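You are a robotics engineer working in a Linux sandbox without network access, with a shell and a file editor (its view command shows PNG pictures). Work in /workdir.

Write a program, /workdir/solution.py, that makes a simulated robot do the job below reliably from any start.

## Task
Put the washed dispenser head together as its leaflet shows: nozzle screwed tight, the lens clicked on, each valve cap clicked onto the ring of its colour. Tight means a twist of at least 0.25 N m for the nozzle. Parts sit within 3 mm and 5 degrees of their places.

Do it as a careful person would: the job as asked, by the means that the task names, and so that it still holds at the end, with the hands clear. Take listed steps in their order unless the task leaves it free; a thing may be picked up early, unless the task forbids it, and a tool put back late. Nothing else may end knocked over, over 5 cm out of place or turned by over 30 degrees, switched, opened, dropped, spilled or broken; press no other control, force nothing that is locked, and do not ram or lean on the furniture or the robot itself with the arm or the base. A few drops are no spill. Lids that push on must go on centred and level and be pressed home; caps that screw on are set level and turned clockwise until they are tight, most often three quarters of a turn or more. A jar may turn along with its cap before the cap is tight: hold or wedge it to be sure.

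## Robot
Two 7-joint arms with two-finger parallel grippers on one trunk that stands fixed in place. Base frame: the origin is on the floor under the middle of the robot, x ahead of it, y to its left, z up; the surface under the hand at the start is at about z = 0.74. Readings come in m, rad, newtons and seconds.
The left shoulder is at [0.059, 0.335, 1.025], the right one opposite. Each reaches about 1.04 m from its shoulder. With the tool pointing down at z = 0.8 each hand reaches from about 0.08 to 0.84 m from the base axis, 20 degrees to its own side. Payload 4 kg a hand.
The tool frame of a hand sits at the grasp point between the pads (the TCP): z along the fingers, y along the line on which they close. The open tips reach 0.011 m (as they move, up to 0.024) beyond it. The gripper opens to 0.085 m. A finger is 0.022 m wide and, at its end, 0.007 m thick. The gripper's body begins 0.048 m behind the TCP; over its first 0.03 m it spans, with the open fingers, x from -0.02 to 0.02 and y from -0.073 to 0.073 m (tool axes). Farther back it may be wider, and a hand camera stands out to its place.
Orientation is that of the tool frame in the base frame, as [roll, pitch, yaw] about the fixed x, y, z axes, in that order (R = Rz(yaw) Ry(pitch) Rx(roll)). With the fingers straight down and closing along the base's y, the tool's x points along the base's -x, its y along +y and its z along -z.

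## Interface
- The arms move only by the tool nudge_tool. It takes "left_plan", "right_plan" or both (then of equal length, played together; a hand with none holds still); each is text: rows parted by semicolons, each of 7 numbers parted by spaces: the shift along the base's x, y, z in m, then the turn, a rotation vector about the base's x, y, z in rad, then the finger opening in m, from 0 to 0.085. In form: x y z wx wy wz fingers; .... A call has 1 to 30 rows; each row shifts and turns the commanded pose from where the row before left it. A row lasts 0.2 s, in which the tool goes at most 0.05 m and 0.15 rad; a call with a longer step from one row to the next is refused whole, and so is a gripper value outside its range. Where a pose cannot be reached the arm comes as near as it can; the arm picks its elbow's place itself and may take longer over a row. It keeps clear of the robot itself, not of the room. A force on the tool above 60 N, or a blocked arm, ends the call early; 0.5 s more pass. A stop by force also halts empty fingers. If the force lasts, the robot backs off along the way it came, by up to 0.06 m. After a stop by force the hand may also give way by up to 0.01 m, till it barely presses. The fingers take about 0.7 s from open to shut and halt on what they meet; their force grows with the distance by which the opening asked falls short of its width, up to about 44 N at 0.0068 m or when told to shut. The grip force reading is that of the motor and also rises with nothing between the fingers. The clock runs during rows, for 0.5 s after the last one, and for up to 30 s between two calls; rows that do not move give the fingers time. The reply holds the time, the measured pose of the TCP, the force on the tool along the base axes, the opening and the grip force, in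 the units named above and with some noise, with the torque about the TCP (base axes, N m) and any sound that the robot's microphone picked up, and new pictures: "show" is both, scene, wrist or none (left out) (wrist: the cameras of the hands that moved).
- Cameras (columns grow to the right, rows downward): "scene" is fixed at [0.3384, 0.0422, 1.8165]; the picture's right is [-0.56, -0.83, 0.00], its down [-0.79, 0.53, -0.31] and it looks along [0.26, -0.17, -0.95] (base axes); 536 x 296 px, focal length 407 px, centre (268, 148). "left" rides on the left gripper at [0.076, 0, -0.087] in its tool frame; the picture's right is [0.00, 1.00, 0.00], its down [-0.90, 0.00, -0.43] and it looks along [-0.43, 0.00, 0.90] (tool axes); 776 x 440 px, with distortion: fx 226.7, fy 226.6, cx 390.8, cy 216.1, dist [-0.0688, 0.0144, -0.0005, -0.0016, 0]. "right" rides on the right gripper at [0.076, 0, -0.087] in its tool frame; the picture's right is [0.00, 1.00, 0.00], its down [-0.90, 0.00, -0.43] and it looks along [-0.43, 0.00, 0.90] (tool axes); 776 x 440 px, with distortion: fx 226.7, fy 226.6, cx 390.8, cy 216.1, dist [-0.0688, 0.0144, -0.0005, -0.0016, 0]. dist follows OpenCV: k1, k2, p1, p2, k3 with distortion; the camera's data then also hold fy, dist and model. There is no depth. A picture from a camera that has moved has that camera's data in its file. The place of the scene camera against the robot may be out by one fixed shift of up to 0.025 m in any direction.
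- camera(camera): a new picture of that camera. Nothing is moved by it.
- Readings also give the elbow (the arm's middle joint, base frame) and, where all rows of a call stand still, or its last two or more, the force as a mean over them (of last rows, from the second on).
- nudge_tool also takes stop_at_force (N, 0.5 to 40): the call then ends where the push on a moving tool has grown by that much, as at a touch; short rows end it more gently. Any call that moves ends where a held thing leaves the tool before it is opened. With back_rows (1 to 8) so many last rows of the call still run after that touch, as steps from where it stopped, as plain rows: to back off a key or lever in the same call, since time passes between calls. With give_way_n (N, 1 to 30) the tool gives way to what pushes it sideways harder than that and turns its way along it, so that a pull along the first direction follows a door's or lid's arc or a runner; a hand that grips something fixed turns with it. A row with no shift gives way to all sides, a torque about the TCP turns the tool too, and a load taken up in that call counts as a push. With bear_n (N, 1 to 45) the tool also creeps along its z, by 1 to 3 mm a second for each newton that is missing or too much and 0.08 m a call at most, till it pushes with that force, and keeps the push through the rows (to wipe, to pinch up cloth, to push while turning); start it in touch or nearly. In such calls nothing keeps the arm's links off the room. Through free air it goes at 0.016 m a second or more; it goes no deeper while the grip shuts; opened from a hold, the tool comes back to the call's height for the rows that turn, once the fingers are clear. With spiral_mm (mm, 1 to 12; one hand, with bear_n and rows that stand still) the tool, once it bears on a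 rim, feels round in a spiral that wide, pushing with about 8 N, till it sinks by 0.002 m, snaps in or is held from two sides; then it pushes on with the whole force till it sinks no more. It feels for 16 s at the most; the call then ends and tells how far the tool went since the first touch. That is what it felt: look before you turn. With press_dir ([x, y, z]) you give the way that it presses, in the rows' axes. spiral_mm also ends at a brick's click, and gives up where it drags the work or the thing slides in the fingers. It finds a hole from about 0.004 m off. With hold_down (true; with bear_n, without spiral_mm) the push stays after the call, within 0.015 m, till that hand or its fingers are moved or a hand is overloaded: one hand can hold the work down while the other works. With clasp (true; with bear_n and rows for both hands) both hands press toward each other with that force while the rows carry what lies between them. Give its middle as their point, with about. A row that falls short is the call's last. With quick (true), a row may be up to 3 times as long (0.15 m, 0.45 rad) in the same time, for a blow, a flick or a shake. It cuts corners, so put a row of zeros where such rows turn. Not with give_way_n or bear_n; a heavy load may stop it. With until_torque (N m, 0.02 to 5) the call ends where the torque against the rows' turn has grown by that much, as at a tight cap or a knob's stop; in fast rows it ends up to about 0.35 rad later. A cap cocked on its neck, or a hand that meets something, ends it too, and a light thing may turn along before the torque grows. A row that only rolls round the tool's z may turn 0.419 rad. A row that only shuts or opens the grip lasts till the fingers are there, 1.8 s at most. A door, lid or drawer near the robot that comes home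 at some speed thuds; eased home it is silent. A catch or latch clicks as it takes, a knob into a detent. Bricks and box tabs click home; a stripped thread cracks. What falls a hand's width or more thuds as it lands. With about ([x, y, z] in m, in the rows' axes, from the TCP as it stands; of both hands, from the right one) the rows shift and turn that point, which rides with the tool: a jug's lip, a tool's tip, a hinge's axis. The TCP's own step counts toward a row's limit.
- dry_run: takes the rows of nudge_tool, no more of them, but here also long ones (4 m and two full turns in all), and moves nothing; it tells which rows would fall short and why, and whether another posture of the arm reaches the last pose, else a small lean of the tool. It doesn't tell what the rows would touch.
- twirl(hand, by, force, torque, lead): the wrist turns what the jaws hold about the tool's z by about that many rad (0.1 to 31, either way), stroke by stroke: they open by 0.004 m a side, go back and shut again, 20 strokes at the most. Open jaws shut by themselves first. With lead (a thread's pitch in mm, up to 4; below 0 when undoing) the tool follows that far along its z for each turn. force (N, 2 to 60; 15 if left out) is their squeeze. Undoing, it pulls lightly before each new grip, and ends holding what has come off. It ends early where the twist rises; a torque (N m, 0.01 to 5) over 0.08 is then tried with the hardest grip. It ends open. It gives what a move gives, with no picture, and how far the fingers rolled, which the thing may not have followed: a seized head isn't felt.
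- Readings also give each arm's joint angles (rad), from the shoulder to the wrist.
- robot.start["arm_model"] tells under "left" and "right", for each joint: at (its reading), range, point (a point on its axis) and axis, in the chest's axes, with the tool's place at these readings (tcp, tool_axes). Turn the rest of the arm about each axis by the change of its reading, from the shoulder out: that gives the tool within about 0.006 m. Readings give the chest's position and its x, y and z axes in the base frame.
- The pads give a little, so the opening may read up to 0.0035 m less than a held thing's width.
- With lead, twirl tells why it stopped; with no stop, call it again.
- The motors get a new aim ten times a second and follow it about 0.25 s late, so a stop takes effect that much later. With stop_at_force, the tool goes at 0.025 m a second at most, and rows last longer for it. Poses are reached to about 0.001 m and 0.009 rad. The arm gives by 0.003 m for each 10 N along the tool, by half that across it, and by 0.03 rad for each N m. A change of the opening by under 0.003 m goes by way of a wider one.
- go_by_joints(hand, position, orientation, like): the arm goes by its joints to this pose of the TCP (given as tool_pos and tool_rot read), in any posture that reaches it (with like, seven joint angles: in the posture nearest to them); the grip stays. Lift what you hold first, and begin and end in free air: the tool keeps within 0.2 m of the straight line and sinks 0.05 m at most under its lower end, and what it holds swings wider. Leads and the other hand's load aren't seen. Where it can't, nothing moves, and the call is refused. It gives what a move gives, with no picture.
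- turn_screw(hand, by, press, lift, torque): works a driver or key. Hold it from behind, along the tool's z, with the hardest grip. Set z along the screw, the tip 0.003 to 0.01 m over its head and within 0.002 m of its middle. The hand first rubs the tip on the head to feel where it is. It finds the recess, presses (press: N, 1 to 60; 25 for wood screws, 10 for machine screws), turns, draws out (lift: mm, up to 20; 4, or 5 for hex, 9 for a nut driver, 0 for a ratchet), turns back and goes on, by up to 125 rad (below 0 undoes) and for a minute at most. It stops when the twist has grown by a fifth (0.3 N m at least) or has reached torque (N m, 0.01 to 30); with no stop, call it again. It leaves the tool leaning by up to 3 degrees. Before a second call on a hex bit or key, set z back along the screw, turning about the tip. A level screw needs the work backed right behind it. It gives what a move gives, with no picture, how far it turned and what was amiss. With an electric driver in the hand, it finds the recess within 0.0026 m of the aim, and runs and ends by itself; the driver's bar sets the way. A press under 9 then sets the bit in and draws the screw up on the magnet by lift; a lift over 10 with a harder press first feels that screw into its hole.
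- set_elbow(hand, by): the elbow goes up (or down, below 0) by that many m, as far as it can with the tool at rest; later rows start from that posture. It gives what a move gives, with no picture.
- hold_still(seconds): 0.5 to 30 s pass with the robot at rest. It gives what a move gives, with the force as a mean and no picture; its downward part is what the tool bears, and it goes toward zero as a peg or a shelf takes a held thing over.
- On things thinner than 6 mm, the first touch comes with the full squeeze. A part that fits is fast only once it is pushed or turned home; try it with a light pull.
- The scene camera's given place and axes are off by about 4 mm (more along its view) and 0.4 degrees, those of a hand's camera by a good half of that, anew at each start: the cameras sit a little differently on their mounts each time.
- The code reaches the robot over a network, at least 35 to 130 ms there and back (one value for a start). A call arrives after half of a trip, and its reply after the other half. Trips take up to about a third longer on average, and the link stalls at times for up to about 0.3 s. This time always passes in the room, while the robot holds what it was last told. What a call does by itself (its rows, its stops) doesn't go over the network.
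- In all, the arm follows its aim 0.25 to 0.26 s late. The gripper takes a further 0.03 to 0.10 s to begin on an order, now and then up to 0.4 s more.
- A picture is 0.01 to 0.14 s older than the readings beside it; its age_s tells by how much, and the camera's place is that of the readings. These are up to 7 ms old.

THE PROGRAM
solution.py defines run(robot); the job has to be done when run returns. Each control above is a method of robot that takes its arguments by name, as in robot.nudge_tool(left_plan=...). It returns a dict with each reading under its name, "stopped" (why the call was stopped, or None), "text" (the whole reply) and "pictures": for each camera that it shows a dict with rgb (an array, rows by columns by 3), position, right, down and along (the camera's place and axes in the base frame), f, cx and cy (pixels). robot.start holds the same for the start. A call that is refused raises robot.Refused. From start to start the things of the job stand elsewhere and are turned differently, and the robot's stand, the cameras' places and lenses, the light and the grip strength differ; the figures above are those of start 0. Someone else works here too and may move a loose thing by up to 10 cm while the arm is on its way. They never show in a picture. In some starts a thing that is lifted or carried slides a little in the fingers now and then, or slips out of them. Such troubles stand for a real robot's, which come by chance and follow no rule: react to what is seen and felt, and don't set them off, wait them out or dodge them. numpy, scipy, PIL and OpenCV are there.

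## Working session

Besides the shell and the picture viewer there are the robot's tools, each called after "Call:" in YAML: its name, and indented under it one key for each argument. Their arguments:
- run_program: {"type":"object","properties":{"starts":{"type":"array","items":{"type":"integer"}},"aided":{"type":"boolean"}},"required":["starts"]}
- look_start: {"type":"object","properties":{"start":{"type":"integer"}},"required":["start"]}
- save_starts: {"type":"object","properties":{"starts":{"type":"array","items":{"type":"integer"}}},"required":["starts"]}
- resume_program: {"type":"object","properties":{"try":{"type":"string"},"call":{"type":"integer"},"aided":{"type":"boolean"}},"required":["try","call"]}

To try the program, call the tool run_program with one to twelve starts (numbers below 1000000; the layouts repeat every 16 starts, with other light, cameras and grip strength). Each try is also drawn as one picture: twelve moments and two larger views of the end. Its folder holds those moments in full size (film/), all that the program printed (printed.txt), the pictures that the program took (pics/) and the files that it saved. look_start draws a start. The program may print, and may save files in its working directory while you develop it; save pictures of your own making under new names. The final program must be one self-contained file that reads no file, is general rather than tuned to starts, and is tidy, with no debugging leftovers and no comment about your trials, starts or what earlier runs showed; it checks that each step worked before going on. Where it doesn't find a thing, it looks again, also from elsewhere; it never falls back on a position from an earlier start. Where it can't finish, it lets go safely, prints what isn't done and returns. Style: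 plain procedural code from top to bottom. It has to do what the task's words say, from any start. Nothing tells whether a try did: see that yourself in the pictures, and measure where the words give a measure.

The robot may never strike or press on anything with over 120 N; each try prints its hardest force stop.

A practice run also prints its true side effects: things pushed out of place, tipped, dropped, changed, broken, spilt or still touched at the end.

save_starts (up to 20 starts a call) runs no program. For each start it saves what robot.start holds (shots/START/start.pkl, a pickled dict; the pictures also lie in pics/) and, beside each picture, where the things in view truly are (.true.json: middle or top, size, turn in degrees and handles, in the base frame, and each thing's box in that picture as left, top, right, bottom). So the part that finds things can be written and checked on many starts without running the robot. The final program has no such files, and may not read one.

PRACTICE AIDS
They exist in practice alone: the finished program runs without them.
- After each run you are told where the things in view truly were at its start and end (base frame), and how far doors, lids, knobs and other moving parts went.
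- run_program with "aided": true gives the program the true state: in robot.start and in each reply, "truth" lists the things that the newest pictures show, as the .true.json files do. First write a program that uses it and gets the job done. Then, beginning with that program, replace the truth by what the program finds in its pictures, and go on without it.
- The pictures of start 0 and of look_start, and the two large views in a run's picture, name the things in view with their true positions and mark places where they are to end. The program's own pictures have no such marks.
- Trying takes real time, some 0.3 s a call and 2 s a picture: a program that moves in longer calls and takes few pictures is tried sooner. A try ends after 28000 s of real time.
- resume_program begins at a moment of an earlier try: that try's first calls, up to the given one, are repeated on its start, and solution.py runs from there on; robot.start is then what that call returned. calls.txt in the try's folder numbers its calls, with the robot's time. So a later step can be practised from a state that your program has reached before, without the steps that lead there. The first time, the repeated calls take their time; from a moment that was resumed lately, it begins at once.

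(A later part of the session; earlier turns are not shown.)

```bash
cd /workdir/dev; cat main.py
```

```text
# ---------------------------------------------------------------- looking around

def look_down(hand, point, yaw, height=0.0):
    """A picture from as nearly above a point, and as near to the yaw, as the hand safely gets."""
    yaws, short = yaw + YAWS, np.array([0.0, 0.04, 0.08, 0.12])[:, None]
    poses = poses_from(point + (CAMERA_OFFSET - short)[..., None] * heading(yaws), yaws, 0.0)
    poses[..., 2] = np.maximum(cruise_height(poses), state["table"] + height)
    costs = strain(hand, poses) / 3 + 5 * crowding(poses, WIDE_OPEN) + 2 * np.abs(unwind(YAWS, 0)) + 40 * short
    travel(hand, wound(hand, poses.reshape(-1, 5)[costs.argmin()]))
    return take_picture(hand)


def look_from(hand, stations):
    """Pictures from above each of the stations, looking away from the robot."""
    state["opening"][hand] = WIDE_OPEN
    return [look_down(hand, np.r_[x, y, 0], middle_yaw(hand, np.r_[x, y, 0]) - 2.3 * SIDE[hand], 0.19) for x, y in stations]


def survey():
    """Pictures of the whole table by both hands, each time from somewhat other places."""
    state["tag"] = "survey"  #D
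    shift = 0.03 * np.sin(2.0 * state["surveys"])
    state["surveys"] += 1
    rows = np.array([0.34, 0.46, 0.58, 0.70]) - abs(shift)
    stations = np.array([(x, 0.38 - shift) for x in rows] + [(x, 0.12 - shift) for x in rows[::-1]])
    hands = sorted(HANDS, key=lambda hand: hand != state["hand"])
    return [view for hand in hands for view in look_from(hand, stations * (1, SIDE[hand]))]


def note_parts(views, low, high, support):
    """Replaces what is known of the loose parts between two corners by what the pictures show."""
    kinds = list(dict.fromkeys(kind for kind, _ in state["to do"]))
    found = find_parts(views, kinds, np.array(low), np.array(high), support)
    for part in found:
        part["trust"] -= sum(np.linalg.norm((part["middle"] - place)[:2]) < 0.015 for place in state["doubted"])
    found = [part for part in found if all(gap_between(part, other) > -0.004 for other in state["fitted"])]
    kept = [part for part in state["loose"] if support > state["table"] or np.any(part["middle"][:2] < low) or np.any(part["middle"][:2] > high)]
    state["loose"] = found + [part for part in kept if all(gap_between(part, other) > -0.004 for other in found if other["trust"] > part["trust"] - 1)]
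    note("found", [brief(part) for part in found])  #D


def take_stock(views):
    note_parts(views, (0.26, -0.64), (0.9, 0.64), state["table"])
    map_obstacles(views, believed())


def look_around(point):
    """Looks anew at the parts near a point."""
    state["tag"] = "around"  #D
    hand = state["hand"] if SIDE[state["hand"]] * point[1] > -0.08 else HANDS[int(point[1] < 0)]
    stations = np.clip(point[:2] + np.array([(-0.12, 0.0), (-0.02, 0.08), (-0.02, -0.08), (0.05, 0.0)]), (0.31, -0.48), (0.7, 0.48))
    views = look_from(hand, stations)
    note_parts(views, point[:2] - 0.14, point[:2] + 0.14, state["table"])
    return views


def search_everywhere():
    """Looks for missing parts on the whole table, and then on the head and its plate."""
    take_stock(survey())
    if len([part for part in believed() if part["trust"] > 2.5]) < len(state["to do"]):
        views = look_around(state["head"])
        for support in (state["head"][2], state["table"] + PLATE_HEIGHT):
            note_parts(views, state["head"][:2] - 0.1, state["head"][:2] + 0.1, support)


def feel_top(hand, pose, opening, lowest, force=3.0):
    """Lowers the finger tips from a pose until they touch; gives the height of their middle, or None if they met nothing."""
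    move(hand, pose)
    set_fingers(hand, opening)
    drop = tip_reach(opening) * np.cos(pose[4])
    return reading(hand, "tool_pos")[2] - drop if lower(hand, lowest + drop, force, gently=0.012) else None


def locate_head():
    """Finds the head, feels for its height, and fits its pose and the cameras' mountings to close pictures. Gives the survey."""
    for _ in range(3):
        views = survey()
        head = find_head(views)
        if head is not None:
            break
    else:
        raise RuntimeError("the dispenser head was not found")
    state["head"] = head
    state["tag"] = "head"  #D
    close = [view for view in views if np.linalg.norm((eye(view) - head[:3])[:2] + (0.1, 0)) < 0.22]
    for hand in sorted(HANDS, key=lambda hand: hand != state["hand"]):
        state["opening"][hand] = WIDE_OPEN
        poses = poses_from(head[:3] + 0.06 * UP, middle_yaw(hand, head[:3]) + SIDE[hand] * np.array([-2.2, -0.8, 0.6, 2.0]), 0.0)
        poses[:, :3] += 0.02 * heading(middle_yaw(hand, head[:3]) - SIDE[hand] * 2.8 + np.pi)
        travel(hand, poses[0])
        for pose in poses:
            move(hand, pose)
            close.append(take_picture(hand))
    bare = head[:3] + RING_CIRCLE * heading(head[3] + SIDE[hand] * np.pi / 2)
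    top = feel_top(hand, np.r_[bare[:2], poses[-1, 2:]], 0.0, head[2] - 0.012)
    if top is None:
        raise RuntimeError("the top of the dispenser head could not be felt")
    state["table"] = top - HEAD_HEIGHT
    state["head"], agreement = calibrate(close, np.r_[head[:2], top, head[3]])
    note("head", state["head"] * 1000, agreement)  #D
    if agreement < 0.4:
        raise RuntimeError("the rings of the dispenser head could not be made out")
    return views


# ---------------------------------------------------------------- handling a part

CLICK_FORCE = {"cap": 20.0, "lens": 8.0}
THREAD_LENGTH = 0.006
SEATED = 0.0018


def forget(part):
    state["loose"] = [other for other in state["loose"] if other is not part]


def lose(part, reason):
    """Gives up a part that is not what or where it was thought to be; it will be looked for."""
    forget(part)
    state["doubted"].append(part["middle"])
    state["missing at"] = part["middle"]
    raise RuntimeError(reason)


def look_again(part, view):
    """Sharpens the pose of a part by one more close picture; if that does not show it, the part counts as gone."""
    seen = match([view], match([view], part, 0.0042, 0.0007), 0.0006, 0.0002)
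    note("seen", brief(seen))  #D
    if seen["score"] < max(0.2, part.get("score", 0.0) / 3):
        lose(part, "it is not where it was seen")
    part["views"] = part.get("views", []) + [view]
    part.update(refine(part["views"], dict(part, middle=seen["middle"])))


def inspect(plan):
    """Looks at a part from above, to learn exactly where and how it rests."""
    state["tag"] = "A"  #D
    part = plan["part"]
    look_again(part, look_down(plan["hand"], part["middle"], plan["pick"][3]))
    part.update(right_way_round(part["views"], part))
    if part["kind"] == "gasket" and abs(part["support"] - state["table"] - GASKET_REST) < 0.001:
        part["rails"] = rail_direction(part["views"], part)
        state["rest"] = resting("gasket", part["middle"] - (HEIGHT["gasket"] + GASKET_REST / 2) * UP)


def pick_up(plan):
    """Takes a part, looking once more on the way down and before the fingers close."""
    hand, part, way = plan["hand"], plan["part"], plan["way"]
    first_direction = tilt_and_direction(part)[1]

    def aim():
        turned = unwind(tilt_and_direction(part)[1] - first_direction, 0) if abs(part["axis"][2]) < 0.9 else 0.0
        return grip_poses(part, way, plan["pick"][3] + turned)[0]

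    state["tag"] = "B"  #D
    state["opening"][hand] = plan["width"] + FINGER_PLAY
    travel(hand, aim())
    move(hand, at_height(aim(), max(state["table"] + 0.115, aim()[2] + 0.05)))
    look_again(part, take_picture(hand))
    move(hand, at_height(aim(), pose_of(hand)[2]))
    if lower(hand, aim()[2], force=5.0):
        lose(part, "the fingers met something on the way down")
    state["tag"] = "C"  #D
    look_again(part, take_picture(hand))
    move(hand, aim())
    set_fingers(hand, 0.0)
    forget(part)
    gap = reading(hand, "finger_gap")
    if abs(gap - plan["width"]) > 0.004:
        set_fingers(hand, min(max(gap, plan["width"]) + FINGER_PLAY, WIDE_OPEN))
        lose(part, "the fingers did not close on it")
    held = state["held"] = in_hand(part, *tool_frame(hand), plan["width"])
    held["middle"][1] = 0.0
    note("held", held["middle"] * 1000, held["axis"], gap * 1000)  #D
    if play(hand, [np.r_[0.004 * UP, 0, 0, 0]] * 2, stop_at_force=12.0):
        let_go(hand)
        lose(part, "it is stuck fast")


def let_go(hand):
    set_fingers(hand, min(state["held"]["width"] + FINGER_PLAY, WIDE_OPEN))
    state["held"] = None


def put_down(hand, spot, yaw, lean):
    """Sets the held part down on the table, by feel."""
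    held = state["held"]
    pose = release_poses(held, spot, state["table"], yaw, lean)
    travel(hand, pose)
    lower(hand, pose[2] - 0.015, force=3.0, gently=0.025)
    position, axes = tool_frame(hand)
    part = dict(held, middle=position + axes @ held["middle"], axis=axes @ held["axis"])
    tilt, direction = tilt_and_direction(part)
    tilt = min(np.radians(KINDS[held["kind"]]["rests"]), key=lambda rest: abs(rest - tilt))
    let_go(hand)
    state["loose"].append(dict(resting(held["kind"], np.r_[part["middle"][:2], state["table"]], tilt, direction), colour=held["colour"], trust=5.0))
    move(hand, at_height(pose_of(hand), cruise_height(pose)))


def put_aside(hand):
    """Sets the held part down in a free spot, the way it hangs."""
    here, spots = pose_of(hand), free_spots()
    poses = wound(hand, release_poses(state["held"], spots[:, None], state["table"], YAWS, here[4]))
    costs = crowding(poses, state["held"]["width"] + FINGER_PLAY) + strain(hand, poses) + np.linalg.norm(poses - here, axis=-1)
    spot, yaw = np.unravel_index(costs.argmin(), costs.shape)
    put_down(hand, spots[spot], *poses[spot, yaw, 3:])


def has_slid(hand):
    """Whether a picture shows the held part elsewhere in the fingers than it was taken."""
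    state["tag"] = "H"  #D
    view, held = take_picture(hand), state["held"]
    position, axes = tool_frame(hand)
    part = dict(held, middle=position + axes @ held["middle"], axis=axes @ held["axis"])
    ray = (part["middle"] - eye(view)) / np.linalg.norm(part["middle"] - eye(view))
    aslant = np.cross(axes[:, 1], ray)
    stayed = match([view], part, 0.0005, 0.00025, np.array([aslant, 4 * ray, UP]))
    moved = match([view], part, 0.012, 0.0004, np.array([aslant, ray / 2, UP]))
    note("slid?", stayed["score"], moved["score"], (moved["middle"] - part["middle"]) @ aslant * 1000, (moved["middle"] - part["middle"]) @ axes * 1000)  #D
    return moved["score"] > stayed["score"] + 0.12 and abs((moved["middle"] - part["middle"]) @ aslant) > 0.001


def insert(plan):
    """Brings the held part to its seat and lets it go there."""
    hand, held, seat = plan["hand"], state["held"], plan["spot"]
    fit = FITS[held["kind"]]
    foot = held["middle"] - held["axis"] * HEIGHT[held["kind"]] / 2
    pose = release_poses(held, seat, plan["floor"], plan["release"][3], np.arctan2(-held["axis"][0], -held["axis"][2]))
    at_mouth = state["head"][2] + fit["mouth"] - attitude(*pose[3:])[2] @ foot
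    travel(hand, pose)
    if state["slides"] < 3 and has_slid(hand):
        state["slides"] += 1
        raise RuntimeError("it has slid in the fingers")
    if lower(hand, at_mouth + 0.021):
        raise RuntimeError("something is in the way of its seat")
    move(hand, at_height(pose, at_mouth + 0.018))
    state.update({"at seat": True, "clicked": False})
    centre_over(hand, foot, seat, sink=0.015)
    note("centred", (tool_frame(hand)[0] + tool_frame(hand)[1] @ foot - seat) * 1000)  #D
    entered = max(at_mouth - 0.005, pose[2] + 0.0015)
    for force in (3.0, 6.0):
        if not lower(hand, pose[2], force, gently=0.05) or pose_of(hand)[2] < entered:
            break
    note("down", force, (tool_frame(hand)[0] + tool_frame(hand)[1] @ foot - seat) * 1000, (pose_of(hand)[2] - pose[2]) * 1000, reading(hand, "contact_force"))  #D
    for _ in range(2):
        if pose_of(hand)[2] > entered + 0.0007:
            nudge(hand, [STILL] * 3, bear_n=8, spiral_mm=4, press_dir=[0, 0, -1])
            note("spiral raw", state["reply"]["stopped"])  #D
            nudge(hand, [STILL] * 3, give_way_n=2)
            note("spiral", (tool_frame(hand)[0] + tool_frame(hand)[1] @ foot - seat) * 1000)  #D
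    if pose_of(hand)[2] > entered + 0.001:
        raise RuntimeError("it does not go into its seat")
    if held["kind"] in CLICK_FORCE:
        lower(hand, pose[2] - 0.015, CLICK_FORCE[held["kind"]], gently=0.05)
        note("pressed", (pose_of(hand)[2] - pose[2]) * 1000, state["clicked"])  #D
    let_go(hand)


def screw_nozzle(turns):
    """Turns the nozzle by so many turns, back if below 0, or until it is tight; tells whether it got tight."""
    head, way = state["head"], np.sign(turns)
    poses = {hand: np.r_[head[:2], head[2] + 0.038, middle_yaw(hand, head[:3]), 0.0] for hand in HANDS}
    hand = min(HANDS, key=lambda hand: strain(hand, poses[hand]) + 3 * (hand != state["hand"]))
    state["opening"][hand] = 2 * RADIUS["nozzle"] + FINGER_PLAY
    travel(hand, poses[hand])
    if lower(hand, poses[hand][2] + 0.001):
        return False
    centre_over(hand, np.zeros(3), head[:3])
    for _ in range(abs(turns)):
        reply = state["reply"] = state["robot"].twirl(hand=hand, by=way * 2 * np.pi, force=30, torque=0.45, lead=way * 2.0)
        note("twirl", reply["stopped"])  #D
        if reply["stopped"]:
            break
    set_fingers(hand, state["opening"][hand])
    return "rose to the torque asked for" in reply["text"]


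def seating_error(hand, kind, seat, force=3.0):
    """How far a part stands proud of its seat when the finger tips press on it; None if there is none."""
    here = pose_of(hand)
    tips = np.r_[seat[:2], state["head"][2] + FITS[kind]["mouth"] + HEIGHT[kind] + 0.006]
    above = np.r_[tips - tip_reach(FITS[kind]["probe"]) * attitude(*here[3:])[:, 2], here[3:]]
    expected = seat[2] + HEIGHT[kind] + min(PAD_HALF_WIDTH, PROFILE[kind][-1, 0]) * abs(np.sin(here[4]))
    move(hand, at_height(here, above[2]))
    top = feel_top(hand, above, FITS[kind]["probe"], expected - 0.003 - force / 2000, force)
    note("felt", kind, force, top and (top - expected) * 1000, state["clicked"])  #D
    return None if top is None else top - expected


def make_fast(sort, seat):
    """Screws or presses home the part that was left at its seat, and feels that it sits there. One that does not is loose again."""
    kind = sort[0]
    tight = kind != "nozzle" or screw_nozzle(6)
    error = seating_error(state["hand"], kind, seat)
    if error is not None and kind != "nozzle" and (error > SEATED or kind in CLICK_FORCE and not state["clicked"]):
        error = seating_error(state["hand"], kind, seat, CLICK_FORCE.get(kind, 8.0))
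    state["at seat"] = False
    if error is None or error < -SEATED:
        state["missing at"] = seat
        raise RuntimeError("it is not in its seat")
    if error > SEATED or not tight:
        if kind == "nozzle":
            screw_nozzle(-4)
            error = seating_error(state["hand"], kind, seat) or error
        support = state["head"][2] + FITS[kind]["floor"]
        state["loose"].append(dict(resting(kind, seat + error * UP), support=support, colour=sort[1], trust=9.0))
        raise RuntimeError("it does not sit fast in its seat")
    state["fitted"].append(resting(kind, seat))
    if "rest" in state:
        state["fitted"].append(state.pop("rest"))


def choose_plan(sort, seat):
    """The best plan for one of the loose parts of a sort that the arms can follow."""
    parts = [part for part in believed() if (part["kind"], part["colour"]) == sort]
    plans = [plan for part in parts for plan in plans_for(part, seat)]
    plans.sort(key=lambda plan: plan["cost"] + 5 * max(3 - plan["part"]["trust"], 0) - ("views" in plan["part"]))
    for plan in plans[:40]:
        if plan["cost"] < 300 and ("views" not in plan["part"] or within_reach(plan)):
            note("plan", plan["hand"], round(plan["cost"], 1), brief(plan["part"]), plan["pick"], plan["release"], plan["to_seat"])  #D
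            return plan
    state["doubted"] += [part["middle"] for part in parts]
    state["missing at"] = "anywhere"
    raise RuntimeError("neither hand can take it" if parts else "none is in sight")


def recover():
    """Puts down what is still held after a mishap, and looks for what went missing."""
    hand = state["hand"]
    if state["held"]:
        play(hand, [STILL] * 3)
    if state["held"] and reading(hand, "finger_gap") < state["held"]["width"] - 0.008:
        state["held"], state["missing at"] = None, None if state["at seat"] else reading(hand, "tool_pos")
    if state["held"]:
        state["at seat"] = False
        put_aside(hand)
    place, state["missing at"] = state["missing at"], None
    if isinstance(place, str):
        search_everywhere()
    elif place is not None:
        look_around(place)


def install(sort, place):
    """Fits one part of a sort at a place of the head, and tells whether it sits there in the end."""
    kind = sort[0]
    seat = place + FITS[kind]["seat"] * UP
    state["slides"], most_surveys = 0, state["surveys"] + 4
    for _ in range(30):
        if state["surveys"] > most_surveys:
            break
        try:
            recover()
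            if state["at seat"]:
                make_fast(sort, seat)
                return True
            plan = choose_plan(sort, seat + THREAD_LENGTH * UP * (kind == "nozzle"))
            if "views" not in plan["part"]:
                inspect(plan)
                continue
            pick_up(plan)
            if plan["to_seat"]:
                insert(plan)
            else:
                put_down(plan["hand"], plan["spot"], *plan["release"][3:])
        except (RuntimeError, state["robot"].Refused) as mishap:
            print(f"{kind}: {str(mishap).split(';')[0]}")
    return False


# ---------------------------------------------------------------- the job

def run(robot):
    robot = _Recorder(robot)  #D
    start = robot.start
    state.update(robot=robot, reply=start, hand=None, held=None, head=None, map=None, table=0.74, surveys=0, loose=[], fitted=[], doubted=[])
    state.update({"missing at": None, "at seat": False, "clicked": False, "opening": dict.fromkeys(HANDS, WIDE_OPEN),
                  "shoulder": {hand: np.array(start["chest position"]) + start["arm_model"][hand]["point"][1] for hand in HANDS},
                  "mount": {hand: mounting(start["pictures"][hand], *tool_frame(hand)) for hand in HANDS}})
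    rings = ("orange", "red", "yellow", "blue")
    steps = [(kind, None, "boss") for kind in ("gasket", "diffuser", "nozzle")]
    steps += [(kind, None, ring) for kind in ("sleeve", "piston") for ring in rings]
    steps += [("cap", ring, ring) for ring in rings] + [("lens", None, "post")]
    state["to do"] = [step[:2] for step in steps]
    try:
        for hand in HANDS:
            park(hand)
        take_stock(locate_head())
        head = state["head"]
        places = {"boss": head[:3], "post": head[:3] - POST_CIRCLE * heading(head[3]), **{ring: ring_place(head, ring) for ring in rings}}
        for kind, colour, place in steps:
            if not install((kind, colour), places[place]):
                break
            state["to do"].pop(0)
        if state["held"]:
            put_aside(state["hand"])
    except (RuntimeError, robot.Refused) as mishap:
        print(mishap)
    if state["hand"]:
        park(state["hand"])
    left = [f"{kind} ({place})" for kind, _, place in steps[len(steps) - len(state["to do"]):]]
    print("Not done: " + ", ".join(left) if left else "The dispenser head is together.")
```

```bash
cd /workdir/dev; cat plan.py; cat summ.py rec.py lib.py build.py
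```

```text
# ---------------------------------------------------------------- planning a move

# In mm. From a part's foot up: grip is where the pads' middle takes it when it stands, waist the same when it lies.
# From the top of the head up: mouth is where its foot enters the close fit, seat where it stays, floor what the finger tips
# must keep above. Probe is the opening at which the tips meet the part's top, lean (in mrad) the most that still lets it enter.
FITS = {kind: dict(zip(("grip", "waist", "mouth", "seat", "floor", "probe", "lean"), np.array(values) / 1000)) for kind, values in {
    "gasket": (3, 3, 14.5, 0, 0, 42, 350),
    "diffuser": (16, 19, 14.5, 2, 14.5, 0, 200),
    "nozzle": (24, 26, 14.5, 5, 5, 24, 350),
    "sleeve": (25, 22, 0, -26, 0, 0, 500),
    "piston": (33, 17, 14, -22, 14, 0, 500),
    "cap": (15, 17, 14, 0, 0, 0, 350),
    "lens": (10, 12, 10, 0, 0, 0, 350)}.items()}
TIP_MARGIN = 0.0015
FINGER_PLAY = 0.010
YAWS = np.radians(np.arange(0, 360, 10))


def map_obstacles(views, parts):
    """Maps the distances to what covers the table besides the parts: the head's plate, low things and tall things."""
    step = 0.002
    cells = grid((0.25, -0.66), (0.94, 0.66), step) + (state["table"] + 0.003) * UP
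    solid = fused_map(views, cells, cover)[..., 0] > 0.65
    bulky = cv2.morphologyEx(solid.astype(np.uint8), cv2.MORPH_OPEN, disc(8)) > 0
    for x, y, radius, _ in [cylinder for part in parts for cylinder in footprint(part)]:
        solid &= (np.hypot(cells[..., 0] - x, cells[..., 1] - y) > radius + 0.005) | (bulky & (radius < 0.012))
    labels = cv2.connectedComponents(cv2.morphologyEx(solid.astype(np.uint8), cv2.MORPH_OPEN, disc(3)))[1]
    solid = (labels > 0) & (np.bincount(labels.ravel())[labels] * step ** 2 > 0.0012)
    plate = solid & (np.linalg.norm(cells[..., :2] - state["head"][:2], axis=-1) < 0.128)
    labels = cv2.connectedComponents((solid & ~plate).astype(np.uint8))[1]
    tall = (labels > 0) & np.isin(labels, np.r_[labels[-1], labels[:, 0], labels[:, -1]])
    tall = cv2.morphologyEx(tall.astype(np.uint8), cv2.MORPH_CLOSE, disc(25))
    for contour in cv2.findContours(tall, cv2.RETR_EXTERNAL, cv2.CHAIN_APPROX_SIMPLE)[0]:
        cv2.fillConvexPoly(tall, cv2.boxPoints(cv2.minAreaRect(contour)).astype(np.int32), 1)
    distances = [(ndimage.distance_transform_edt(~mask) - ndimage.distance_transform_edt(mask)) * step if mask.any()
                 else np.ones(mask.shape) for mask in (plate, solid & ~plate, tall > 0)]
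    state["map"] = np.dstack(distances), cells


def believed():
    """The loose parts that are taken for real: of each sort the most trusted, as many as are still to be fitted."""
    parts = []
    for sort in dict.fromkeys(state["to do"]):
        found = [part for part in state["loose"] if (part["kind"], part["colour"]) == sort]
        parts += sorted(found, key=lambda part: -part["trust"])[:state["to do"].count(sort)]
    return parts


def clearance(points, without=None):
    """How far points stay from everything around; a gap in height counts fourfold."""
    height = points[..., 2] - state["table"]
    if state["map"] is None:
        return 4 * height
    plate, low, tall = np.moveaxis(look_up(*state["map"], points), -1, 0)
    nearest = np.min([4 * height, np.maximum(plate, 4 * (height - 0.012)), np.maximum(low, 4 * (height - 0.03)), tall + height / 2], 0)
    others = [footprint(part) for part in believed() + state["fitted"] if part is not without]
    for x, y, radius, top in np.concatenate([[[*state["head"][:2], DISC_RADIUS, state["head"][2]]], *others]):
        sideways = np.hypot(points[..., 0] - x, points[..., 1] - y) - radius
        nearest = np.minimum(nearest, np.maximum(sideways, 4 * (points[..., 2] - top)))
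    return nearest


def hand_points(opening):
    """Points on the ledges of the fingers, the gripper's body, the camera and the wrist, in the tool frame."""
    half, tip = opening / 2, tip_reach(opening)
    ledges = [(np.linspace(-0.011, 0.011, 3), (half, half + 0.0075), tip),
              (np.linspace(-0.011, 0.011, 3), (half + 0.013,), tip - 0.013),
              (np.linspace(-0.02, 0.02, 4), half + np.linspace(0.002, 0.034, 3), tip - 0.038),
              (np.linspace(-0.02, 0.02, 3), np.linspace(0.009, 0.073, 4), -0.046),
              (np.linspace(0.045, 0.105, 4), (0.009, 0.028), -0.07)]
    points = [(x, side * y, z) for xs, ys, z in ledges for x in xs for y in ys for side in (-1, 1)]
    for radius, z in ((0.046, -0.075), (0.06, -0.14), (0.06, -0.22), (0.07, -0.31)):
        points += list(radius * heading(np.arange(12) * np.pi / 6) + z * UP)
    return np.array(points)


def crowding(poses, opening, without=None):
    """The cost of the hand's coming close to things in each of the poses."""
    points = poses[..., None, :3] + hand_points(opening) @ np.swapaxes(attitude(poses[..., 3], poses[..., 4]), -1, -2)
    nearest = clearance(points, without)
    return 12 * np.maximum(1 - nearest.min(-1) / 0.007, 0) ** 3 + 20 * np.maximum(1 - nearest / 0.02, 0).mean(-1)


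def wound(hand, poses):
    """The same poses, with each yaw as the wrist of this hand reaches it."""
    wrists = poses[..., :3] - WRIST_TO_TCP * attitude(poses[..., 3], poses[..., 4])[..., 2]
    return poses_from(poses[..., :3], unwind(poses[..., 3], middle_yaw(hand, wrists)), poses[..., 4])


def strain(hand, poses):
    """The cost of an arm's being stretched, folded, twisted or bent back in each of the poses and at cruise height above it."""
    along = attitude(poses[..., 3], poses[..., 4])[..., 2]
    wrists = poses[..., :3] - WRIST_TO_TCP * along
    arms = wrists - state["shoulder"][hand]
    stretch = np.linalg.norm(arms + np.maximum(cruise_height(poses) - poses[..., 2], 0)[..., None] * UP, axis=-1)
    fold = np.linalg.norm(arms, axis=-1)
    twist = np.abs(wound(hand, poses)[..., 3] - middle_yaw(hand, wrists))
    excess = np.array([(stretch - 0.69) / 0.037, (0.36 - fold) / 0.09, (twist - 2.1) / 0.5, (-0.45 - (along * arms).sum(-1) / fold) / 0.25])
    return np.where(excess < 1, 3 * np.maximum(excess, 0) ** 2, 1000 * excess).sum(0)


def ways_to_grip(part):
    """Ways to take a part: the yaws, the lean, the turn that is to follow, whether by its ends, and a sideways shift."""
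    tilt, direction = tilt_and_direction(part)
    if tilt < 0.3:
        yaws = part["rails"] + np.add.outer((0, np.pi), (-0.3, -0.15, 0, 0.15, 0.3)).ravel() if "rails" in part else YAWS
        ways = [(yaws, lean, 0.0, False, 0.0) for lean in (0.0, 0.15, -0.15, 0.3, -0.3, 0.45, -0.45, 0.7, -0.7)]
    else:
        yaws, turn = (YAWS if tilt > 3 else np.array([direction])), min(tilt, np.pi / 2)
        ways = [way for lean in (0.55, 0.35) for way in ((yaws + np.pi, lean, -turn, False, 0.0), (yaws, lean - turn, turn, False, 0.0))]
        ways += [(yaws + quarter * np.pi / 2, lean, 0.0, quarter % 2 == 1 and tilt < 3, shift) for quarter in range(4)
                 for lean, shift in ((0.0, 0.0), (0.3, 0.0), (-0.3, 0.0), (0.6, 0.0), (-0.6, 0.0), (0.0, 0.006), (0.0, -0.006))]
    return [dict(zip(("yaws", "lean", "turn", "by ends", "shift"), way)) for way in ways]


def grip_poses(part, way, yaws):
    """The poses in which the fingers take a part in this way, and its width between them."""
    kind = part["kind"]
    height = FITS[kind]["grip" if part["axis"][2] > 0.95 else "waist"]
    width = 2 * (np.interp(height, *PROFILE[kind].T[::-1]) if way["turn"] or abs(part["axis"][2]) < 0.9 else RADIUS[kind])
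    if way["by ends"]:
        height, width = HEIGHT[kind] / 2, HEIGHT[kind]
    pads = part["middle"] + (height - HEIGHT[kind] / 2) * part["axis"] + way["shift"] * heading(yaws)
    positions = pads - (tip_reach(width) - 0.008) * attitude(yaws, way["lean"])[..., 2]
    floor = state["table"] if "rails" in part else part["support"]
    positions[..., 2] = np.maximum(positions[..., 2], floor + TIP_MARGIN + tip_drop(width, way["lean"]))
    return poses_from(positions, yaws, way["lean"]), width


def in_hand(part, position, axes, width):
    return dict(kind=part["kind"], colour=part["colour"], middle=(part["middle"] - position) @ axes, axis=part["axis"] @ axes, width=width)


def release_poses(held, spots, floor, yaws, lean):
    """The poses in which a held part rests on the spots, or as low above them as the finger tips allow."""
    axes = attitude(yaws, lean)
    tilt = np.arccos(np.clip(attitude(0.0, lean)[2] @ held["axis"], -1, 1))
    positions = spots + resting(held["kind"], np.zeros(3), tilt)["middle"] - axes @ held["middle"]
    positions[..., 2] = np.maximum(positions[..., 2], floor + TIP_MARGIN + tip_drop(held["width"], lean))
    return poses_from(positions, yaws, lean)


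def free_spots():
    """A few roomy places on the table that both hands reach."""
    spots = grid((0.34, -0.2), (0.49, 0.21), 0.02).reshape(-1, 3) + state["table"] * UP
    room = np.minimum(clearance(spots + 0.02 * UP), 0.07)
    chosen = []
    for index in np.argsort(-room + 0.05 * np.abs(spots[:, 0] - 0.43)):
        if room[index] > 0.8 * room.max() and all(np.linalg.norm(spots[index] - spot) > 0.07 for spot in chosen):
            chosen.append(spots[index])
    return np.array(chosen[:6])


def plans_for(part, seat):
    """Plans, each with its cost, to take a part to its seat or else to a free spot, where it is to stand or be easier to take."""
    plans, spots = [], free_spots()
    for way in ways_to_grip(part):
        picks, width = grip_poses(part, way, way["yaws"])
        held = in_hand(part, picks[0, :3], attitude(*picks[0, 3:]), width)
        lean_cost = 5.0 if way["turn"] else 18 * abs(way["lean"])
        pick_cost = crowding(picks, width + FINGER_PLAY, part) + lean_cost + 0.3 * (1 - np.cos(picks[:, 3]))
        goals = [(spots, state["table"], 0 if way["turn"] else 15)]
        if part["axis"][2] > 0.95 and abs(way["lean"]) < FITS[part["kind"]]["lean"]:
            goals.append((seat[None], state["head"][2] + FITS[part["kind"]]["floor"], 0))
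        for places, floor, price in goals:
            releases = release_poses(held, places[:, None], floor, YAWS, way["lean"] + way["turn"]).reshape(-1, 5)
            release_cost = crowding(releases, width + FINGER_PLAY, part) + price
            for hand in HANDS:
                starts, ends = wound(hand, picks), wound(hand, releases)
                change = 0.3 * np.abs(starts[:, 3] - pose_of(hand)[3]) if hand == state["hand"] else 1.5
                costs = (pick_cost + strain(hand, starts) + change)[:, None] + release_cost + strain(hand, ends)
                costs += 0.3 * np.abs(starts[:, None, 3] - ends[:, 3]) + 2 * np.linalg.norm(starts[:, None, :2] - ends[:, :2], axis=-1)
                for _ in range(2):
                    first, last = np.unravel_index(costs.argmin(), costs.shape)
                    plans.append(dict(cost=costs[first, last], hand=hand, part=part, way=way, pick=starts[first], width=width, floor=floor,
                                      release=ends[last], spot=places[last // len(YAWS)], to_seat=floor > state["table"]))
                    costs[:, np.abs(ends[:, 3] - ends[last, 3]) < 0.5] = np.inf
    return plans


def within_reach(plan):
    """Asks the robot whether the arm can follow a plan from where it is."""
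    hand, pick, release = plan["hand"], plan["pick"], plan["release"]
    poses = [at_height(pick, cruise_height(pick)), pick, at_height(pick, cruise_height(pick)), at_height(release, cruise_height(release)), release]
    steps = steps_through(hand, poses, stride=0.2, twist=0.6)
    text = state["robot"].dry_run(**{f"{hand}_plan": rows_text(hand, steps[:30])})["text"]
    note("dry", text)  #D
    return "short" not in text
import sys,glob,re
for d in sorted(glob.glob('/workdir/runs/%s_*'%sys.argv[1]),key=lambda d:int(d.split('start')[-1])):
    out=[];felt=0
    try: L=open(d+'/log.txt').read().split('\n')
    except FileNotFoundError: continue
    for l in L:
        w=l.split()
        if len(w)<3: continue
        if w[1]=='!!': out.append(w[0][:-2]+' '+' '.join(w[2:])[:70])
        elif w[2]=='head' and w[1]=='##': out.append('head '+' '.join(w[3:]))
        elif w[2]=='spiral' and w[3]!='raw': out.append(w[0][:-2]+' spiral'+''.join(x+' ' for x in w[3:]))
        elif w[2]=='felt':
            felt+=1
            if w[5]=='None' or abs(float(w[5]))>0.8 or float(w[4])>3: out.append(w[0][:-2]+' '+' '.join(w[2:]))
        elif w[2]=='dry' and 'short' in l: out.append(w[0][:-2]+' dryshort')
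        elif w[2]=='plan' and w[1]=='##' and (float(w[4])>12): out.append(w[0][:-2]+' cost '+w[4]+' '+w[5].split('(')[0]+w[8]+' '+w[-1])
        elif w[2]=='slid?' and float(w[4])>float(w[3])+0.12: out.append(w[0][:-2]+' '+' '.join(w[2:6]))
    print(d.split('/')[-1],'felt',felt,'; '.join(out))


import pickle as _pickle, time as _time
np.set_printoptions(precision=2, suppress=True, linewidth=200)
def _log(*a):
    with open('log.txt', 'a') as f: print('%6.1f' % state.get('reply', {}).get('t', 0), *[('%.2f' % x if isinstance(x, float) else x) for x in a], file=f)
def note(*a): _log('##', *a)
_print = print
def print(*a, **k):
    if 'file' not in k: _log('!!', *a)
    _print(*a, **k)
def brief(p):
    return '%s/%s(%.1f %.1f %.0f t%.0f d%.0f s%.2f T%.1f)' % (p['kind'], (p.get('colour') or '')[:3], *(p['middle'] * 1000), *np.degrees(tilt_and_direction(p)), p.get('score', 0), p.get('trust', 0))
class _Recorder:
    def __init__(self, robot):
        self.__dict__['r'] = robot; self.__dict__['n'] = [0]
        self.keep('start', robot.start)
    def keep(self, name, r):
        for cam, p in (r.get('pictures') or {}).items():
            q = dict(p); q['png'] = cv2.imencode('.png', q.pop('rgb'), [cv2.IMWRITE_PNG_COMPRESSION, 1])[1]
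            src = r if 't' in r else state.get('reply', {})
            q.update(cam=cam, tag=state.get('tag'), truth=r.get('truth'), read={k: v for k, v in src.items() if k not in ('pictures', 'truth', 'text', 'arm_model')},
                     state={k: state.get(k) for k in ('head', 'table', 'mount', 'held', 'to do')}, n=self.n[0])
            with open('pics.rec', 'ab') as f: _pickle.dump(q, f)
    def __getattr__(self, name):
        a = getattr(self.r, name)
        if name in ('start', 'Refused'): return a
        def f(**kw):
            self.n[0] += 1
            r = a(**kw); self.keep(name, r)
            h = kw.get('hand') or ('left' if 'left_plan' in kw else 'right')
            if 't' in r and name != 'dry_run':
                extra = ' | '.join(l for l in r['text'].split('\n') if not l.startswith(('left_', 'right_', 'chest', 't:')) and 'joints allow' not in l and 'picture' not in l)
                _log('  c%d' % self.n[0], name[:5], h[0], kw.get(h + '_plan', '').count(';') + 1, {k: v for k, v in kw.items() if 'plan' not in k and k not in ('like', 'orientation', 'position', 'hand')} or '',
                     (np.array(r[h + '_tool_pos']) * 1000).round(1), np.array(r[h + '_contact_force']), '%.1f' % (r[h + '_finger_gap'] * 1000), np.array(r[h + '_joint angles']).round(1), extra[:400].replace("the force on the tool changed by as much as was asked; the commanded pose now lies on the row's line, as far along as the tool got", 'TOUCH'))
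            if r.get('truth'): state['truth'] = r['truth']
            return r
        return f
import sys, time
for _f in ['motion.py','vision.py','parts.py','plan.py','main.py']:
    try: _s=open('/workdir/dev/'+_f).read()
    except FileNotFoundError: continue
    exec(compile(_s,_f,'exec'))
from data import *
def note(*a): pass
exec('def brief'+open('/workdir/dev/rec.py').read().split('def brief')[1].split('class ')[0])
np.set_printoptions(precision=2,suppress=True,linewidth=170)
NOM=np.r_[0.0757,0,-0.087,Rotation.from_matrix(np.array([[0,1,0],[-np.cos(.4451),0,-np.sin(.4451)],[-np.sin(.4451),0,np.cos(.4451)]]).T).as_rotvec()]
def reset(): state.update(table=0.74,mount={h:NOM.copy() for h in HANDS},shoulder={h:np.array([0.059,SIDE[h]*0.335,1.025]) for h in HANDS})
def mk(p):
    h=p['cam']; r=p['read']
    v=prepare(h,p,np.array(r[h+'_tool_pos']),Rotation.from_euler('xyz',r[h+'_tool_rot']).as_matrix(),r[h+'_finger_gap']); v['p']=p; return v
def cal(run):
    reset(); state['head'],state['mount']=pickle.load(open(f'/workdir/runs/{run}/cal.pkl','rb'))
reset()
def kind_of(n):
    return n.split()[-1]
def truth_near(truth,part):
    t=min(truth,key=lambda t:np.linalg.norm((t['centre']-part['middle'])[:2])); return t,np.linalg.norm((t['centre']-part['middle'])[:2])
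def draw(v,part,half=40,scale=4,g=0.6):
    uv=project(v,part['middle'][None])[0]; im=gamma(crop(v['p']['rgb'],uv,half,scale),g)
    for q in (project(v,outline(part,eye(v))[0])-uv+half)*scale: cv2.circle(im,(int(round(q[0]*16)),int(round(q[1]*16))),14,(0,255,0),-1,cv2.LINE_AA,4)
    return im
SORTS=[("gasket",None),("diffuser",None),("nozzle",None)]+[("sleeve",None)]*4+[("piston",None)]*4+[("cap",c) for c in("orange","red","yellow","blue")]+[("lens",None)]
def setup(run,cache=True):
    import os
    ps=load(run,lambda q:q['tag']=='survey' and q['read']['t']<120 or q['tag']=='A' and q['read']['t']<190)
    a=[p for p in ps if p['tag']=='A'][0]; reset()
    state.update({k:a['state'][k] for k in('head','table','mount')}); state.update({'to do':list(SORTS)},loose=[],fitted=[],doubted=[],hand=None,held=None,map=None,rests=[])
    V=[mk(p) for p in ps if p['tag']=='survey']
    f=f'/workdir/runs/{run}/loose.pkl'
    if cache and os.path.exists(f): state['loose']=pickle.load(open(f,'rb')); map_obstacles(V,believed())
    else: take_stock(V); pickle.dump(state['loose'],open(f,'wb'))
    return V
def truth_of(V):
    T={}
    for v in V:
        for t in v['p']['truth']:
            if kind_of(t['name']) in KINDS: T[(t['name'],tuple(t['centre'][:2]))]=t
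    return list(T.values())
def chroma_of(views,part):
    kind, axis = part["kind"], part["axis"]
    radius = 0.85 * np.interp(0.8 * HEIGHT[kind], *PROFILE[kind].T[::-1])
    points = part["middle"] + 0.3 * HEIGHT[kind] * axis + radius * circle_about(axis, 16)
    tones = []
    for view, _ in best_views(views, part["middle"]):
        pixels = project(view, points[None])
        tones.extend((sample(view["tone"], pixels) - view["table_tone"])[sample(view["clear"], pixels) > 0.9])
    tones = np.reshape(tones or np.zeros(3), (-1, 3))
    t=np.median(tones[tones[:, 0] >= np.median(tones[:, 0])], axis=0)
    return 'L%.2f h%.0f c%.2f'%(t[0],np.degrees(np.arctan2(t[2],t[1]))%360,np.hypot(*t[1:]))
import sys,re
final='final' in sys.argv
src=''.join(open('/workdir/dev/'+f).read() for f in ['motion.py','vision.py','parts.py','plan.py','main.py'])
if final: src=''.join(l for l in src.splitlines(True) if not l.rstrip().endswith('#D'))
else:
    src+=open('/workdir/dev/rec.py').read()
    for a in sys.argv[1:]: src+='\n'+open('/workdir/dev/'+a).read()
compile(src,'solution.py','exec')
open('/workdir/solution.py','w').write(src); print(len(src.splitlines()),'lines')
```

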